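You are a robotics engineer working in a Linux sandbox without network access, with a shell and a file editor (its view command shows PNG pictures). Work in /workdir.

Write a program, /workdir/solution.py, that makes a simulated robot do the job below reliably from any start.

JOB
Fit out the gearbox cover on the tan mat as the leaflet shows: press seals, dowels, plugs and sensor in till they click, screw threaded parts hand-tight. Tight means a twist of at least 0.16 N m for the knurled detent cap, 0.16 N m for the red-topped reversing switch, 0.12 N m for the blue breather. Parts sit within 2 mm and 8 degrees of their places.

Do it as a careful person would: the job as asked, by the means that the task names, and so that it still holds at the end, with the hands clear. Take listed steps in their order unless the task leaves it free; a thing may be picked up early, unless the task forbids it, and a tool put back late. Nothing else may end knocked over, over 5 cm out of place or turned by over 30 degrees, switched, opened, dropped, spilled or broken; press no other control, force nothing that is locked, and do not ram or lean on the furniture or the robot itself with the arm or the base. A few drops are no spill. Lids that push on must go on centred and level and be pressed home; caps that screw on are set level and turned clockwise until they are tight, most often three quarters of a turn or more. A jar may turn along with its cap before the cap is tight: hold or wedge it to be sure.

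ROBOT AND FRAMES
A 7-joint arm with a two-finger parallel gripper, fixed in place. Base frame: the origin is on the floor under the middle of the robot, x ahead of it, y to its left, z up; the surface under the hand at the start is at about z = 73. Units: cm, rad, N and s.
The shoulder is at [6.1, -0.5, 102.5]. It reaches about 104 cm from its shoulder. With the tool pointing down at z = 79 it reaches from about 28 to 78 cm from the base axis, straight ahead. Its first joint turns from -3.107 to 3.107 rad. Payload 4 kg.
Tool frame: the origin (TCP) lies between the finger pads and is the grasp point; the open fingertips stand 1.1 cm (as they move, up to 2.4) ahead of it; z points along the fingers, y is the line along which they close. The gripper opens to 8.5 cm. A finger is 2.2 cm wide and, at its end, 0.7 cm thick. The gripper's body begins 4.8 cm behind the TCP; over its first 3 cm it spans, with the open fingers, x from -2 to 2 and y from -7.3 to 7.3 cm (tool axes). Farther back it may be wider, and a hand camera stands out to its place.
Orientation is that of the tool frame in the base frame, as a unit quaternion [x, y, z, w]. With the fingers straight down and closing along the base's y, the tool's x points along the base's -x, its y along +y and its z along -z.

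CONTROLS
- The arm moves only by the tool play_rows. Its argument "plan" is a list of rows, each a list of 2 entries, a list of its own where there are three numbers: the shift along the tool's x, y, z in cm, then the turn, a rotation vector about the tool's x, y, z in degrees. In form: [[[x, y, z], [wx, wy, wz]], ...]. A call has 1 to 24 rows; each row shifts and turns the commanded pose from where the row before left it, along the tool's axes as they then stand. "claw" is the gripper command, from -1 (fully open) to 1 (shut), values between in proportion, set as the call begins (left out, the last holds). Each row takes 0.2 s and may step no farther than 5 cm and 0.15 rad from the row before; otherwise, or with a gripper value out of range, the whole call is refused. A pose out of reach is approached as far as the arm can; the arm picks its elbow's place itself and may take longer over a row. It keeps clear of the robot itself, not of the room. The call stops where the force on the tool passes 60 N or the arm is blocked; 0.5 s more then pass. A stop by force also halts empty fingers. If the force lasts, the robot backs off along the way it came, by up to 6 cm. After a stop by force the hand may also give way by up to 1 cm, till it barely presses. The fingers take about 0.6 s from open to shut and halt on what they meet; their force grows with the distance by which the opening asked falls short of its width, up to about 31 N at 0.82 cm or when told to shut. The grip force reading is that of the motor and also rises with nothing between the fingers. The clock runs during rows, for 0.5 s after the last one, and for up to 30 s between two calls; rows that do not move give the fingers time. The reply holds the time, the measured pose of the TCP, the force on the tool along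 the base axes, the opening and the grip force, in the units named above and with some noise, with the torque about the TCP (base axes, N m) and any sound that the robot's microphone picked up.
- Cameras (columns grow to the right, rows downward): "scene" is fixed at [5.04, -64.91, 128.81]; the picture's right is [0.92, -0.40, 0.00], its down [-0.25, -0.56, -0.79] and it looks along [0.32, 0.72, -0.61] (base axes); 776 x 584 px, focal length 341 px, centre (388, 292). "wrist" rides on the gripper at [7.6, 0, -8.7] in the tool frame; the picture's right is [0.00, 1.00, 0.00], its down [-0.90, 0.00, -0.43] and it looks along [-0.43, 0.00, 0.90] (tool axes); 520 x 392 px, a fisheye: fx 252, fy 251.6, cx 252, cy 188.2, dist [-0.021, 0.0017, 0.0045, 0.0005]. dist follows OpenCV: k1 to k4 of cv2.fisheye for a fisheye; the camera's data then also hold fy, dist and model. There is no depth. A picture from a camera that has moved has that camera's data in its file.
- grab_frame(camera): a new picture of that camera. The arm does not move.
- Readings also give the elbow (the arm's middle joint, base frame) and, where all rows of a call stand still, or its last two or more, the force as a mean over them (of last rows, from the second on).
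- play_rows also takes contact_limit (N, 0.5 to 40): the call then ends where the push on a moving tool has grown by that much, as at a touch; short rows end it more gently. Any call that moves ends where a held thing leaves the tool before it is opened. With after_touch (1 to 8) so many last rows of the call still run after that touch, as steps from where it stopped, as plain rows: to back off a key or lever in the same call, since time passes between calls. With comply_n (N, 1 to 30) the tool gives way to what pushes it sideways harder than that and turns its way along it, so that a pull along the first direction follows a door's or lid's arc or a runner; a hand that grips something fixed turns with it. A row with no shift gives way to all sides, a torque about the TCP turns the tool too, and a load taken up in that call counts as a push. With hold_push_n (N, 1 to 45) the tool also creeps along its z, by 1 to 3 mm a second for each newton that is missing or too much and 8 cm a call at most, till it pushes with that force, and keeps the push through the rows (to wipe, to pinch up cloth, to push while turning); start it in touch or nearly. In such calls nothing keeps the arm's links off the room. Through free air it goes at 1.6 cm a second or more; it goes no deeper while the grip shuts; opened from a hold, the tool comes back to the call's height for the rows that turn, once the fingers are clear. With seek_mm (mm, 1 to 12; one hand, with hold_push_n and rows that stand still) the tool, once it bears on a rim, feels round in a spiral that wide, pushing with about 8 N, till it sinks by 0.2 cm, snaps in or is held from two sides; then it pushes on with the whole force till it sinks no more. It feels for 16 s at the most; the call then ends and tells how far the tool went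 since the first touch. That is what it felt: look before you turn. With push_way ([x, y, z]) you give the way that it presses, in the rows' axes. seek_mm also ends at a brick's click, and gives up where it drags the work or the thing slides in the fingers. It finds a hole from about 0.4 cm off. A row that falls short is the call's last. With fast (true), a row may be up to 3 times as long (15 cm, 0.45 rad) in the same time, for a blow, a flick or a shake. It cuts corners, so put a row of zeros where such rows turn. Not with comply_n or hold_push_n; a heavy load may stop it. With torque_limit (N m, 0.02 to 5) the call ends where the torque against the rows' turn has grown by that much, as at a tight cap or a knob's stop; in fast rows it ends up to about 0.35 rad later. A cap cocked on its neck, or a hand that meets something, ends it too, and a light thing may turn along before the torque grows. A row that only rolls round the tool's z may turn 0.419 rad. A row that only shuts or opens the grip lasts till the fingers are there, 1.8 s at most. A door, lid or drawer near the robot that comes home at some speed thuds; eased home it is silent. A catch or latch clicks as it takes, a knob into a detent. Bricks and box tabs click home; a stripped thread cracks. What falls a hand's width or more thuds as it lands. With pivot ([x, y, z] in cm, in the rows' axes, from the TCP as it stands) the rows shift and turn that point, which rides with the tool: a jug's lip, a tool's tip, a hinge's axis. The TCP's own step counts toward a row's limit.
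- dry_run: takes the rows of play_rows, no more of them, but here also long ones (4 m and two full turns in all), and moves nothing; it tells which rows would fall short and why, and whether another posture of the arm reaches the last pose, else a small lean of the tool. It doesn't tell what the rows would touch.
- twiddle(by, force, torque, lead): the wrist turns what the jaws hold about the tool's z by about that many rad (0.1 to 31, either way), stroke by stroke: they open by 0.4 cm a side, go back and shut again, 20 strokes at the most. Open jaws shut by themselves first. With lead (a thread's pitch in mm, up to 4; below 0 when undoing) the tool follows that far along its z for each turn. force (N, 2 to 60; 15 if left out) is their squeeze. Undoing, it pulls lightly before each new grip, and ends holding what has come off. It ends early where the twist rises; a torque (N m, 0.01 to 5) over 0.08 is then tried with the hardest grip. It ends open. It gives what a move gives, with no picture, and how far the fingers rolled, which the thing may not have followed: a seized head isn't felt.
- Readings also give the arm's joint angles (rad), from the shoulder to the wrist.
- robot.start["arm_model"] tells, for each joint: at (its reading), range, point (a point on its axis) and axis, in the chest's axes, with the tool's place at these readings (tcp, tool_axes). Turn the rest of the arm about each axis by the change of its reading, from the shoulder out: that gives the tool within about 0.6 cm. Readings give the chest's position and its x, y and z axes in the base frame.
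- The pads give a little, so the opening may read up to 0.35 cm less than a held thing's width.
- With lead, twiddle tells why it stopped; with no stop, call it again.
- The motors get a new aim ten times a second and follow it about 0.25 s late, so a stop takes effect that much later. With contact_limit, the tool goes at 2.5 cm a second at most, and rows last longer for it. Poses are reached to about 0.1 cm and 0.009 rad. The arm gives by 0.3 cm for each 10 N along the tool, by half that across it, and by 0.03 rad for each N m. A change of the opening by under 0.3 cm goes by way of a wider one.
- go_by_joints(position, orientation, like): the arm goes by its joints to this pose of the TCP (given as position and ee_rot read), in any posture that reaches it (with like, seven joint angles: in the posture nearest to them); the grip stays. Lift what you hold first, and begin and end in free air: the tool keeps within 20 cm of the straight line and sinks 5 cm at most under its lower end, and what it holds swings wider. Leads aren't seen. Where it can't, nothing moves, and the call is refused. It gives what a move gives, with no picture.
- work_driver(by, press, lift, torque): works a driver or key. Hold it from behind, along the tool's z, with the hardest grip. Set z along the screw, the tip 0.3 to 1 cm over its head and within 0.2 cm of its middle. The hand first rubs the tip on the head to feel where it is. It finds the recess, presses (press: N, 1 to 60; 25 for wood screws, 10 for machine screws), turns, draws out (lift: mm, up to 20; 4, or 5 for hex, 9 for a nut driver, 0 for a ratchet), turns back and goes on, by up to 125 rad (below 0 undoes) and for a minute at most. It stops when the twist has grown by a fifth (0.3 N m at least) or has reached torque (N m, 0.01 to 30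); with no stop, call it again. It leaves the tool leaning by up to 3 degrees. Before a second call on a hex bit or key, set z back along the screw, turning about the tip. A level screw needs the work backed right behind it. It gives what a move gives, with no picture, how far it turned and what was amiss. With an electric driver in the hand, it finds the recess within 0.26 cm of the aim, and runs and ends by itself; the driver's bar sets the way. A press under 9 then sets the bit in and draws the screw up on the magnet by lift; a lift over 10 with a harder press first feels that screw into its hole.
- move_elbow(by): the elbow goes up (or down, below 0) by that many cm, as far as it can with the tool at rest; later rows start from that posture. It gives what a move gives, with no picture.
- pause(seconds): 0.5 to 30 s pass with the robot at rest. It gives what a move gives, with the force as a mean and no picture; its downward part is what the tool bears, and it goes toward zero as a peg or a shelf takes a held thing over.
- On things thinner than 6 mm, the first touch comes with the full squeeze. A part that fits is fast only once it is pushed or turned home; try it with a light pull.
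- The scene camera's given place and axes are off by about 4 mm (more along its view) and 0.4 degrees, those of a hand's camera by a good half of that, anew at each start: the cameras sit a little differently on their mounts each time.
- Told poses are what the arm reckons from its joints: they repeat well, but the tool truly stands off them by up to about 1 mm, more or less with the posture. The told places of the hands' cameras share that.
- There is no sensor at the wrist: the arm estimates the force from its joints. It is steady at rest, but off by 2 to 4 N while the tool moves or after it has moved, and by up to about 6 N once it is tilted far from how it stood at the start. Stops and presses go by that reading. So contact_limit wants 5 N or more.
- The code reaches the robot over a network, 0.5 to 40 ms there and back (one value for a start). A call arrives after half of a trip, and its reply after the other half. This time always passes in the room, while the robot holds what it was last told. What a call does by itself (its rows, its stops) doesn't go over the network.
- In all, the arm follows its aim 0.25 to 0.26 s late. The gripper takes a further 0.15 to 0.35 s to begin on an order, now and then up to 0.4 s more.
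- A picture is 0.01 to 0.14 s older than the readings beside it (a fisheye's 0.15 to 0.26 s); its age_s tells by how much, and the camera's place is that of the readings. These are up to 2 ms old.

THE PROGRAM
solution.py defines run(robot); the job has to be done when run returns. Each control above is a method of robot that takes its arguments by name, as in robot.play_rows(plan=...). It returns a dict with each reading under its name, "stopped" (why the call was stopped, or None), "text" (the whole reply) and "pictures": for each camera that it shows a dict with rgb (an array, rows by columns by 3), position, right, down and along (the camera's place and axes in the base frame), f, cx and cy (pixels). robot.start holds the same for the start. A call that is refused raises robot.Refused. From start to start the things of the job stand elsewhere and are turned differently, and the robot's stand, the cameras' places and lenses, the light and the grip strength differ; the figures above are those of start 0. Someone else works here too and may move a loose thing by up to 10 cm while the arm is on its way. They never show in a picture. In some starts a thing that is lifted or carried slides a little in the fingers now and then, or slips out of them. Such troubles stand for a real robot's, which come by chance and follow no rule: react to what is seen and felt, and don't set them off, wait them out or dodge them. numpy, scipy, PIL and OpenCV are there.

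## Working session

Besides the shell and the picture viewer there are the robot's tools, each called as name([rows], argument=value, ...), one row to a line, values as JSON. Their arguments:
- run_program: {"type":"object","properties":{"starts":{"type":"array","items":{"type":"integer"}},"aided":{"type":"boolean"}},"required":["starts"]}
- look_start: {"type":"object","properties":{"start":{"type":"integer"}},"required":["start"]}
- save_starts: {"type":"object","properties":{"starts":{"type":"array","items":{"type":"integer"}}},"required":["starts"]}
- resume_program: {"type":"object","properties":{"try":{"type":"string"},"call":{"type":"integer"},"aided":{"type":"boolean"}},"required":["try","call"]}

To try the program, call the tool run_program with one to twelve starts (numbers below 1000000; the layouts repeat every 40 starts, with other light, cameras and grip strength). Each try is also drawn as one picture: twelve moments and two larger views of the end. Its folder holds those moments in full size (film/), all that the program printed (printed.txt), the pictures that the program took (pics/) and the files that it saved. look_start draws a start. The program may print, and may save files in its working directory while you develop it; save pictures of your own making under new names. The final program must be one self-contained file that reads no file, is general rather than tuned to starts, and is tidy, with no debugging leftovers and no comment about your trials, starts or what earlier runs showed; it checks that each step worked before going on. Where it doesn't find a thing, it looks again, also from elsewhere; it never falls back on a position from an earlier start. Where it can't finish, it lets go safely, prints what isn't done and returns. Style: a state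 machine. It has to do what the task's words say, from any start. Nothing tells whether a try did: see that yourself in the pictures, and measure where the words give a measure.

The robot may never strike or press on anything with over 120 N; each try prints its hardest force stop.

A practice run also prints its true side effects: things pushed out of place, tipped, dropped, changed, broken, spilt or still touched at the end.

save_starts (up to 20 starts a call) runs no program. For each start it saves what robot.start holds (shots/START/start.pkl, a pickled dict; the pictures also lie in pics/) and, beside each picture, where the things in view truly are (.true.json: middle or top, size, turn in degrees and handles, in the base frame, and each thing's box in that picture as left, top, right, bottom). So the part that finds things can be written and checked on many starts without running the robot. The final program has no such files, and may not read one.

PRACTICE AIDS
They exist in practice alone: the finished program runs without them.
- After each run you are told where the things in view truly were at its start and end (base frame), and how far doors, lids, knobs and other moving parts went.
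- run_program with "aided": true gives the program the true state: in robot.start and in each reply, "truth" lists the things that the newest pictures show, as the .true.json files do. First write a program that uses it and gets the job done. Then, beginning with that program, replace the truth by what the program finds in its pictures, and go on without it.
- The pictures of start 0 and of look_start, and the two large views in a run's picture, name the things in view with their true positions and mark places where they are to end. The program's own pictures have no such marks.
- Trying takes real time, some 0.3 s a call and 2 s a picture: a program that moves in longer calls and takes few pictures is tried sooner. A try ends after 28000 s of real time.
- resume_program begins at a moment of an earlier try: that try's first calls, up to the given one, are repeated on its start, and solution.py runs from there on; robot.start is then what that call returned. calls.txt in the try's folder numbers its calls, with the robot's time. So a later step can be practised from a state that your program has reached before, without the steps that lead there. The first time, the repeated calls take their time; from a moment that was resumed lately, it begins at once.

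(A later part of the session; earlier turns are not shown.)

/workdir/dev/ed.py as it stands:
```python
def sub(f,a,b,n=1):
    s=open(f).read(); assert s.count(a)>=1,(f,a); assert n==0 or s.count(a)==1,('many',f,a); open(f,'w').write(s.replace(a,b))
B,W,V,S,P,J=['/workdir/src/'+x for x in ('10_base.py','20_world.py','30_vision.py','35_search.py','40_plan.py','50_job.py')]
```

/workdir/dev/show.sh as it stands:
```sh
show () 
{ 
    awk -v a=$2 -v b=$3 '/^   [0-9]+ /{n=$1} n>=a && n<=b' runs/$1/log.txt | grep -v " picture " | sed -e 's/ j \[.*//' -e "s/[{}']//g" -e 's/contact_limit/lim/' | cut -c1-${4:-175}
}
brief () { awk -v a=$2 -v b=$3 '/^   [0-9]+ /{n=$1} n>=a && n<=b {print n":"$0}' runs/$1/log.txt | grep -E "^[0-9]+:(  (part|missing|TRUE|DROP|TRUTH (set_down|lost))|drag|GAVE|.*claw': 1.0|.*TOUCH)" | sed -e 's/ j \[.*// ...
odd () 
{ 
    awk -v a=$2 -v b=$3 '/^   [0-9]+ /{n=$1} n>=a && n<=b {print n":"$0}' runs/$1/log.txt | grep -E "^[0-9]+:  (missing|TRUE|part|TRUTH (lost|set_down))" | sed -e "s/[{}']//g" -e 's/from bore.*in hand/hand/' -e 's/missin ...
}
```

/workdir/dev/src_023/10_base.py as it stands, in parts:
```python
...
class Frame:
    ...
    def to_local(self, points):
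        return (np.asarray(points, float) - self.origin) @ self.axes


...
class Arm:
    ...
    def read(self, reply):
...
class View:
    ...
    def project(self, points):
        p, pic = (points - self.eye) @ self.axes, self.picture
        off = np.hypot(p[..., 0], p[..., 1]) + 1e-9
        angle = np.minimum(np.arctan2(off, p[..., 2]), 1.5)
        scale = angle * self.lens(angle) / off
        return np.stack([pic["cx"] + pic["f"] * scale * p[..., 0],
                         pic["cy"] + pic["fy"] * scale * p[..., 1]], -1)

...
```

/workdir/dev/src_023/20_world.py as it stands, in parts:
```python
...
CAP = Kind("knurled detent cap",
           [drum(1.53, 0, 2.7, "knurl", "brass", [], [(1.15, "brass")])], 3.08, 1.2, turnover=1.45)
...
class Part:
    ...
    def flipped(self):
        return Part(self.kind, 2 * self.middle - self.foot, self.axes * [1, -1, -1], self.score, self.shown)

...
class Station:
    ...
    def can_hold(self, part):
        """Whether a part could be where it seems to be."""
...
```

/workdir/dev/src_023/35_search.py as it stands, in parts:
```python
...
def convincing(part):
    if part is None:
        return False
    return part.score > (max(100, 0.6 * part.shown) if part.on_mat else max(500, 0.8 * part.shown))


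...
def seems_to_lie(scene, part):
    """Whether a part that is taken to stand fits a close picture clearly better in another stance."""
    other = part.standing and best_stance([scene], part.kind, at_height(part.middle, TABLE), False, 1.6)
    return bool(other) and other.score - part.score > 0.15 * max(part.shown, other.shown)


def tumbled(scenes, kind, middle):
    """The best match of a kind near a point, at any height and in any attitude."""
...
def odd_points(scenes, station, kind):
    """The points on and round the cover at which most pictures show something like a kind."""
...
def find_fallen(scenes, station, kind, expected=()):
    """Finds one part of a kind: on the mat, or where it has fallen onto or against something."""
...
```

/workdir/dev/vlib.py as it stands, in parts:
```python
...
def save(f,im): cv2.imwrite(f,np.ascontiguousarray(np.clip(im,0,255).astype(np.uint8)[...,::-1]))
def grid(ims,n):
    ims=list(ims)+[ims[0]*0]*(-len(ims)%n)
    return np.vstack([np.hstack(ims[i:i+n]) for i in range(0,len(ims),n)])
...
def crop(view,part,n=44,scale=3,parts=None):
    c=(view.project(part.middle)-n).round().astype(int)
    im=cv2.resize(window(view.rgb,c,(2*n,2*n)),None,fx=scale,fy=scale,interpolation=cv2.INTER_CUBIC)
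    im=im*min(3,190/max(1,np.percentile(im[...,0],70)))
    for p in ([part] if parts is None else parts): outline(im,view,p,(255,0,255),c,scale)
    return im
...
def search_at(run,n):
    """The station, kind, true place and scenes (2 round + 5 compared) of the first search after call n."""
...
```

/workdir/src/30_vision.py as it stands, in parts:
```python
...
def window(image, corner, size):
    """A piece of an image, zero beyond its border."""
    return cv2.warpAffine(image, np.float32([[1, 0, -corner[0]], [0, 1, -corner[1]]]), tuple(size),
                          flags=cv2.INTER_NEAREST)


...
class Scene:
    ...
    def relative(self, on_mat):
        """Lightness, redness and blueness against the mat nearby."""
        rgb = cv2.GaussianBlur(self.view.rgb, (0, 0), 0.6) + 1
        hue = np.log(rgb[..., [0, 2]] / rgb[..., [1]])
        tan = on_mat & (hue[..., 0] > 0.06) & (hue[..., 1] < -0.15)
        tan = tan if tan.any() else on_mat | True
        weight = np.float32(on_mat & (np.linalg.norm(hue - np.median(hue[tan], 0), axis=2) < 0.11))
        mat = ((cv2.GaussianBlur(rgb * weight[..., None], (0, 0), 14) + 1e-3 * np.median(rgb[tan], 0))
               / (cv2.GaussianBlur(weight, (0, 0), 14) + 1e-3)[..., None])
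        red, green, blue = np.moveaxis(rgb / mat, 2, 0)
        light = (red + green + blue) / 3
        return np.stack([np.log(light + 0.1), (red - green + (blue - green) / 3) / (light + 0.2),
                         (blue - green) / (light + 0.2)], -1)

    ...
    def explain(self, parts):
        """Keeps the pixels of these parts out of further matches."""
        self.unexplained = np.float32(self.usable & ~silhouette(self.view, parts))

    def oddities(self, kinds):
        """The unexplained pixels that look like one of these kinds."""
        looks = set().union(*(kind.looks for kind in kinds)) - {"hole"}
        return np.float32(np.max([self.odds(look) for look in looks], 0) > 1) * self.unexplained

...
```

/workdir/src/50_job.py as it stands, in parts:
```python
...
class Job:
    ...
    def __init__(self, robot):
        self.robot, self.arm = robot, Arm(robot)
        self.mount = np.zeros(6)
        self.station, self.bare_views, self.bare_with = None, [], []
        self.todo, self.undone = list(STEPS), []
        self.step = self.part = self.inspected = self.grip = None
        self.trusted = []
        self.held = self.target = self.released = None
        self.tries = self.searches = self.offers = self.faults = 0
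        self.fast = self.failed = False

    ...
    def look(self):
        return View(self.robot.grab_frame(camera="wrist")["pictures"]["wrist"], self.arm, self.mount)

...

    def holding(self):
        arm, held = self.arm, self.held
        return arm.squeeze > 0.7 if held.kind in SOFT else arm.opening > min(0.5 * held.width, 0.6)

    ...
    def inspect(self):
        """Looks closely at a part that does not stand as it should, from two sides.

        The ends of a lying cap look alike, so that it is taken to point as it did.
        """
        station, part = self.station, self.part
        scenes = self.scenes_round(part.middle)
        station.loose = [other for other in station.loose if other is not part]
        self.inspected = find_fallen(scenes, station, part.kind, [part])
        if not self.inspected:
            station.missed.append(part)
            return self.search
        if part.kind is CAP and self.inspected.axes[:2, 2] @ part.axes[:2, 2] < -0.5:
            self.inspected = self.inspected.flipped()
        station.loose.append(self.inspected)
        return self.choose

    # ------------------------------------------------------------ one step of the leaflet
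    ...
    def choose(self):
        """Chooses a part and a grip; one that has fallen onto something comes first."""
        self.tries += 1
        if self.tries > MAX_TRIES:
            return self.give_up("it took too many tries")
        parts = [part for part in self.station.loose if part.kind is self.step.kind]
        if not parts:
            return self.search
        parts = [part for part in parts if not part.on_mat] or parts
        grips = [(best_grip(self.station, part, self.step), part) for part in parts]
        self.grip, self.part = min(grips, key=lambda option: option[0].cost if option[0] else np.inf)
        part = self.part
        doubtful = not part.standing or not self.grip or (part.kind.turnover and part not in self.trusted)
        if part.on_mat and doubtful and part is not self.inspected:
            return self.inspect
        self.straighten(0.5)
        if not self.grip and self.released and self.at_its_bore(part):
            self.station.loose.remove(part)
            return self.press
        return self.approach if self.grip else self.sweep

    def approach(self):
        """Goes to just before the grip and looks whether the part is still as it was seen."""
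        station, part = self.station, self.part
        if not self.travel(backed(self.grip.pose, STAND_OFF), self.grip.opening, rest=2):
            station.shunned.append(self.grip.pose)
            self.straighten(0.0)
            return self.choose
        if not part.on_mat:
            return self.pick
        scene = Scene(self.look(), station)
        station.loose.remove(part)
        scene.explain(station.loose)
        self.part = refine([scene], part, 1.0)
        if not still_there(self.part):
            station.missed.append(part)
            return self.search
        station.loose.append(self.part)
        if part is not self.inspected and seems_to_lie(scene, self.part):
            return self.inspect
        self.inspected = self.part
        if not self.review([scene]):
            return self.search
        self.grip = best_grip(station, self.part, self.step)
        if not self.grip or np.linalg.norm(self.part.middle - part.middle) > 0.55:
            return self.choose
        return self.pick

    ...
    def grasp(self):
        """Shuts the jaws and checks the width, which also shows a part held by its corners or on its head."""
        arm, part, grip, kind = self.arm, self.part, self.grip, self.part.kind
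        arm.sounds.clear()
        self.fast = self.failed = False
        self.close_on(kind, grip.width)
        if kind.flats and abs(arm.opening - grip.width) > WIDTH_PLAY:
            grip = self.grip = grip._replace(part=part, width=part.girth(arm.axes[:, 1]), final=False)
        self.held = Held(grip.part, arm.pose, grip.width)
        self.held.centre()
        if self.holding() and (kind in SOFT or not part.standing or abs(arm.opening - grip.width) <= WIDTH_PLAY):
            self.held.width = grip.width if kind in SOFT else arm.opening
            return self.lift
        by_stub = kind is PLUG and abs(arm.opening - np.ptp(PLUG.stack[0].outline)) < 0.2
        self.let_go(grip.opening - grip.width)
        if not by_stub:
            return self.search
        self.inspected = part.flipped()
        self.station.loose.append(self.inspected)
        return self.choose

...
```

```bash
cd /workdir; export OMP_NUM_THREADS=1; cat > /tmp/e.py <<'E'
exec(open('/workdir/dev/ed.py').read())
sub(V,'''        tan = on_mat & (hue[..., 0] > 0.06) & (hue[..., 1] < -0.15)
        tan = tan if tan.any() else on_mat | True
''','''        tan = on_mat & self.open if (on_mat & self.open).any() else self.view.free > 0
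''')
s=open(J).read()
s=s.replace("""        self.step = self.part = self.inspected = self.grip = None
        self.trusted = []
""","""        self.step = self.part = self.grip = None
        self.trusted, self.inspected = [], []
""")
s=s.replace("""        self.inspected = find_fallen(scenes, station, part.kind, [part])
        if not self.inspected:
            station.missed.append(part)
            return self.search
        if part.kind is CAP and self.inspected.axes[:2, 2] @ part.axes[:2, 2] < -0.5:
            self.inspected = self.inspected.flipped()
        station.loose.append(self.inspected)
        return self.choose
""","""        found = find_fallen(scenes, station, part.kind, [part])
        if not found:
            station.missed.append(part)
            return self.search
        self.confirm(found.flipped() if part.kind is CAP and found.axes[:2, 2] @ part.axes[:2, 2] < -0.5 else found)
        return self.choose
""")
s=s.replace("doubtful and part is not self.inspected:","doubtful and part not in self.inspected:")
s=s.replace("""        station.loose.append(self.part)
        if part is not self.inspected and seems_to_lie(scene, self.part):
            return self.inspect
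        self.inspected = self.part
""","""        if part not in self.inspected and seems_to_lie(scene, self.part):
            return self.inspect
        self.confirm(self.part)
""")
s=s.replace("""        self.inspected = part.flipped()
        self.station.loose.append(self.inspected)
""","""        self.confirm(part.flipped())
""")
s=s.replace('''    def holding(self):''','''    def confirm(self, part):
        """Notes a loose part whose stance needs no closer look."""
        self.station.loose.append(part)
        self.inspected.append(part)

    def holding(self):''')
open(J,'w').write(s)
E
python /tmp/e.py; grep -n "inspected" src/50_job.py; cat > /tmp/a.py <<'E'
exec(open('/workdir/dev/vlib.py').read())
st,k,t,sc=search_at('024_start186',56); c=np.array(t['centre']); ims=[]
for s in sc: s.explain(st.loose)
pts=list(odd_points(sc,st,k)); print(st.cover.to_local(c),'odd pts',[(p-c).round(1).tolist() for p in pts])
for p in pts+[c]:
    f=tumbled(sc,k,p)
    if f: print('  ',(f.middle-c).round(1),f.axes[:,2].round(2),round(f.score),round(f.shown),convincing(f),st.can_hold(f))
for s in sc[1:]: ims.append(crop(s.view,f,45,2,[f] if s in sc[3::2] else []))
for s in sc[1:]:
    cc=(s.view.project(f.middle)-45).round().astype(int)
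    m=np.dstack([s.changed*255.,s.oddities([k])*255,s.open*80.]).astype(np.float32)
    ims.append(cv2.resize(window(m,cc,(90,90)),None,fx=2,fy=2))
save('/tmp/a.png',grid(ims,6))
E
python /tmp/a.py; . dev/show.sh; show 024_start186 56 112 130 | grep -v "claw: -1.0" | tail -22
```

```text
28:        self.trusted, self.inspected = [], []
111:        self.inspected.append(part)
233:        if part.on_mat and doubtful and part not in self.inspected:
257:        if part not in self.inspected and seems_to_lie(scene, self.part):
[ 4.31949756  7.11085481 77.9       ] odd pts [[2.0, 0.6, -0.3], [-0.5, 2.4, -3.7], [0.6, -2.2, -0.8]]
   [ 0.1 -0.2 -0.1] [-0.16  0.01  0.99] 5615 9730 False True
   [ 0.4  0.1 -1.5] [-0.25 -0.65  0.72] 4496 8887 False True
   [ 0.2 -0.2 -0.2] [-0.22  0.02  0.97] 5539 9773 False True
   [ 0.1 -0.2 -0.2] [-0.15  0.05  0.99] 5554 9838 False True
  TRUTH set_down [55.8, 70.9, 76.7] yaw 160.0 tilt 0 z [76.0, 77.5] from bore [ 3.71 27.72] in hand off [-0.07 -0.03 -0.  ]
  DROP cover at [56.  44.5 82. ] local [ 3.9  6.9 82. ] tilt 26
   57 t133 24  p[55.96, 44.41, 86.16] f[-1, 0, -1] w4.51 g30.6 
   58 t134 2  p[55.9, 44.45, 81.79] f[0, 0, 0] w4.51 g31.1 
   59 t135 4 claw: -0.53 p[55.92, 44.46, 81.82] f[1, 0, 2] w6.48 g0.1 
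   60 t136 1  p[55.91, 44.54, 83.83] f[0, 2, 0] w6.48 g0.0 
lost large ball bearing/large sw -5 tilt 26
  TRUTH lost [56.2, 44.9, 77.9] yaw 172.0 tilt 6 z [76.8, 78.9] from bore [4.11 1.72] in hand off [-1.62 -0.1   3.21]
   62 t138 5  p[55.93, 44.51, 83.83] f[-1, 2, 1] w6.48 g0.0 
   63 t138 1  p[55.87, 44.45, 86.83] f[0, 0, 0] w6.48 g0.1 
search large ball bearing/large sw -5 tilt 26
   70 t153 7  p[40.28, 23.87, 104.09] f[1, 1, 0] w8.48 g0.1 
   71 t158 go_by_joints  p[40.24, 23.99, 103.95] f[-1, 2, 0] w8.48 g0.1 
GAVE UP it was not found
  missing [] odd []
next_step large ball bearing/large sw 0 tilt 12
choose small ball bearing/small sw 0 tilt 12
approach small ball bearing/small sw 0 tilt 12
   112 t274 8 claw: -0.18 p[42.48, 26.89, 82.11] f[0, 2, 1] w4.99 g0.0 
```

View /tmp/a.png

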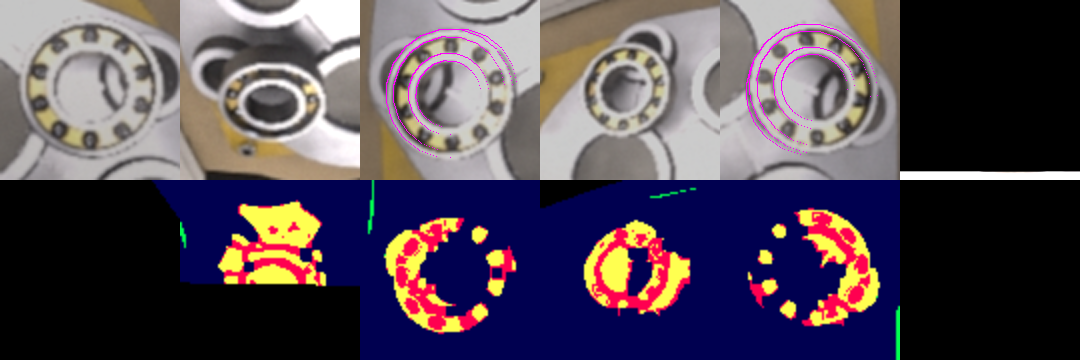

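```bash
cd /workdir; python - <<'E'
exec(open('/workdir/dev/ed.py').read())
sub(S,'''    return part.score > (max(100, 0.6 * part.shown) if part.on_mat else max(500, 0.8 * part.shown))
''','''    if part.on_mat:
        return part.score > max(100, 0.6 * part.shown)
    return part.score > max(500, min(0.8 * part.shown, 1200 + 0.3 * part.shown))
''')
E
. dev/show.sh; show 024_start184 174 300 150 | grep -v "claw: -1.0" | grep -E "^[a-z]|TRUTH|stopped|claw: 0\.[0-9]|heard" | cut -c1-160 | head -64
```

```text
  TRUTH carry [38.1, 36.1, 76.6] yaw -59.0 tilt 0 z [76.0, 77.2] from bore [-10.43  10.58] in hand off [0.05 0.03 0.01]
lost large oil seal/large sw -6 tilt 10
  TRUTH lost [48.2, 25.8, 78.1] yaw -82.0 tilt 11 z [76.7, 79.5] from bore [-0.33  0.28] in hand off [-0.41 -0.37  4.58]
search large oil seal/large sw -6 tilt 10
choose large oil seal/large sw 92 tilt 12
approach large oil seal/large sw 92 tilt 12
pick large oil seal/large sw -78 tilt 20
grasp large oil seal/large sw -76 tilt 20
lift large oil seal/large sw -76 tilt 20
take_out large oil seal/large sw -76 tilt 20
  TRUTH take_out [48.2, 25.8, 78.1] yaw -82.0 tilt 13 z [76.7, 79.6] from bore [-0.33  0.28] in hand off [-0.26 -0.07  0.48]
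set_down large oil seal/large sw -75 tilt 20
  TRUTH set_down [48.2, 25.7, 80.2] yaw -82.0 tilt 13 z [78.7, 81.7] from bore [-0.33  0.18] in hand off [-0.18 -0.02  0.46]
   206 t443 4 lim: 8 p[38.96, 35.41, 76.54] f[-2, 2, 0] w5.27 g19.1 stopped in row 4: TOUCH
inspect large oil seal/large sw -15 tilt -1
choose large oil seal/large sw 63 tilt 12
approach large oil seal/large sw 63 tilt 12
pick large oil seal/large sw 0 tilt -0
grasp large oil seal/large sw 0 tilt -0
lift large oil seal/large sw 0 tilt 0
carry large oil seal/large sw 0 tilt 0
  TRUTH carry [38.6, 35.1, 77.8] yaw -3.0 tilt 17 z [76.0, 79.5] from bore [-9.93  9.58] in hand off [ 0.47  0.01 -1.13]
   222 t468 9  p[40.96, 32.43, 80.63] f[2, -2, -1] w4.28 g3.7 stopped in row 4: the held thing left the tool; the commanded pose is now the measured o
set_in large oil seal/large sw 0 tilt 0
  TRUTH set_in [41.3, 32.7, 79.6] yaw -8.0 tilt 17 z [77.8, 81.4] from bore [-7.23  7.18] in hand off [ 0.44  0.04 -0.69]
lost large oil seal/large sw -0 tilt 0
  TRUTH lost [41.1, 33.5, 74.6] yaw -4.0 tilt 22 z [72.7, 76.6] from bore [-7.43  7.98] in hand off [ -2.28 -10.65   4.11]
search large oil seal/large sw -0 tilt 0
choose large oil seal/large sw 92 tilt 12
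inspect large oil seal/large sw 92 tilt 12
choose large oil seal/large sw 63 tilt 12
approach large oil seal/large sw 63 tilt 12
pick large oil seal/large sw 75 tilt 0
grasp large oil seal/large sw -75 tilt -0
lift large oil seal/large sw -75 tilt 0
carry large oil seal/large sw -75 tilt 0
  TRUTH carry [40.8, 33.3, 77.7] yaw -9.0 tilt 29 z [75.4, 80.0] from bore [-7.73  7.78] in hand off [-0.4  -0.04 -1.17]
set_in large oil seal/large sw 0 tilt 0
  TRUTH set_in [48.3, 25.3, 82.0] yaw 54.0 tilt 28 z [79.7, 84.3] from bore [-0.23 -0.22] in hand off [-0.32  0.05 -1.18]
work_on large oil seal/large sw -0 tilt 0
press large oil seal/large sw -0 tilt 1
  TRUTH press [47.2, 24.9, 77.5] yaw 53.0 tilt 0 z [76.9, 78.1] from bore [-1.33 -0.62]
   274 t569 1 claw: 0.04 p[48.62, 25.51, 82.91] f[-2, -1, 0] w4.07 g0.0 
   282 t584 1  p[48.07, 25.28, 81.98] f[-1, 0, -1] w3.99 g0.1 stopped in row 1: the held thing left the tool; the commanded pose is now the measured o
retake large oil seal/large sw 0 tilt 0
  TRUTH retake [46.8, 24.7, 77.5] yaw 56.0 tilt 14 z [76.0, 79.0] from bore [-1.73 -0.82]
take_out large oil seal/large sw -0 tilt 0
  TRUTH take_out [46.1, 24.2, 77.4] yaw 49.0 tilt 11 z [76.1, 78.7] from bore [-2.43 -1.32] in hand off [-2.76 -0.08  0.34]
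lost large oil seal/large sw -0 tilt 0
  TRUTH lost [46.1, 24.2, 77.4] yaw 49.0 tilt 11 z [76.1, 78.7] from bore [-2.43 -1.32] in hand off [-2.73 -0.09  3.39]
search large oil seal/large sw -0 tilt 0
```

```bash
cd /workdir; . dev/show.sh; show 024_start187 716 745 190 | cut -c1-200 | head -40; show 024_start192 170 200 150 | grep -E "TRU|^[a-z]|heard|part" | cut -c1-170
```

```text
pick black speed sensor/sensor sw 10 tilt -0
  part [29.94 24.59 73.  ] axis [0. 0. 1.] q 2.06 grip cost 0.03 w 1.65 open 3.1 tilt 0
   717 t1626 1 claw: 0.26 p[29.97, 24.66, 81.81] f[-1, -1, -1] w3.16 g0.3 
   718 t1627 1  p[29.95, 24.56, 79.93] f[0, -1, 0] w3.16 g0.1 
   719 t1629 5 lim: 10 p[29.88, 24.59, 77.81] f[0, -1, 1] w3.16 g0.2 
   720 t1630 1  p[29.94, 24.62, 77.84] f[0, -2, 0] w3.16 g0.1 
grasp black speed sensor/sensor sw 8 tilt -0
   721 t1631 3 claw: 1.0 p[29.94, 24.62, 77.83] f[0, -2, 0] w1.61 g42.6 
lift black speed sensor/sensor sw 8 tilt -0
   722 t1632 4  p[29.9, 24.61, 80.8] f[0, -2, -3] w1.61 g42.8 
carry black speed sensor/sensor sw 8 tilt -0
  TRUTH carry [30.5, 24.1, 78.2] yaw 54.0 tilt 0 z [76.0, 80.4] from bore [-22.52  -1.44] in hand off [-0.03 -0.02 -0.03]
  DROP cover at [41.5 28.5 83.5] local [-7.7  5.9 83.5] tilt 10
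   724 t1634 6  p[41.52, 28.46, 83.51] f[-1, -1, -2] w1.61 g43.4 
   725 t1636 4 claw: 0.15 p[41.49, 28.5, 83.57] f[0, -1, -1] w3.6 g0.1 
   726 t1637 1  p[41.47, 28.47, 85.53] f[-1, 1, -1] w3.56 g0.1 
lost black speed sensor/sensor sw 7 tilt 10
  TRUTH lost [30.8, 17.3, 74.4] yaw -132.0 tilt 117 z [72.2, 76.6] from bore [-20.98  -9.25] in hand off [-17.11   0.86   5.62]
   728 t1638 5  p[41.5, 28.51, 85.54] f[-1, 0, -1] w3.56 g0.1 heard: thud, thud
   729 t1639 1  p[41.47, 28.51, 88.57] f[-1, -1, -1] w3.56 g0.0 
search black speed sensor/sensor sw 7 tilt 10
   730 t1642 11 claw: -1.0 p[37.6, 31.68, 84.87] f[0, -1, -1] w8.53 g0.1 
   732 t1646 18 claw: -1.0 p[40.76, 21.45, 84.92] f[-1, 0, 0] w8.53 g0.1 
   734 t1652 24 claw: -1.0 p[52.52, 29.16, 85.8] f[0, -1, -1] w8.53 g0.1 
   736 t1654 6 claw: -1.0 p[41.42, 38.0, 86.0] f[1, -3, -1] w8.53 g0.0 
   738 t1658 14 claw: -1.0 p[45.19, 25.39, 92.01] f[0, 0, -1] w8.53 g0.0 
   740 t1662 16 claw: -1.0 p[48.73, 29.68, 85.84] f[0, -2, 0] w8.53 g0.0 
   742 t1664 6 claw: -1.0 p[57.47, 18.93, 85.81] f[0, -1, -1] w8.53 g0.1 
   744 t1669 12 claw: -1.0 p[38.32, 57.48, 90.96] f[-1, -2, -1] w8.53 g0.1 
choose small oil seal/small sw 62 tilt 12
  TRUE [([64.8, -0.8, 73.6], 180)]
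approach small oil seal/small sw 62 tilt 12
pick small oil seal/small sw -0 tilt 60
  part [64.59 -0.82 74.1 ] axis [ 0.  0. -1.] q 1.65 grip cost 7.74 w 4.5 open 6.0 tilt 60
grasp small oil seal/small sw -0 tilt 60
lift small oil seal/small sw -0 tilt 60
set_down small oil seal/small sw -0 tilt 60
  TRUTH set_down [64.9, -0.7, 76.5] yaw -78.0 tilt 180 z [75.9, 77.1] from bore [  9.08 -30.48] in hand off [ 0.24 -0.07  0.35]
   186 t344 3 claw: -0.34 p[56.65, -3.98, 77.85] f[1, 0, 2] w5.77 g0.1 heard: thud, thud, thud
inspect small oil seal/small sw -319 tilt -54
search small oil seal/small sw 63 tilt 12
```

```bash
cd /workdir; wc -l src/*.py; ls runs | tail -15
```

```text
  403 src/10_base.py
  298 src/20_world.py
  258 src/30_vision.py
  218 src/35_search.py
  291 src/40_plan.py
  519 src/50_job.py
 1987 total
023_start253
023_start258
023_start259
023_start260
023_start262
024_start180
024_start181
024_start183
024_start184
024_start186
024_start187
024_start189
024_start190
024_start191
024_start192
```

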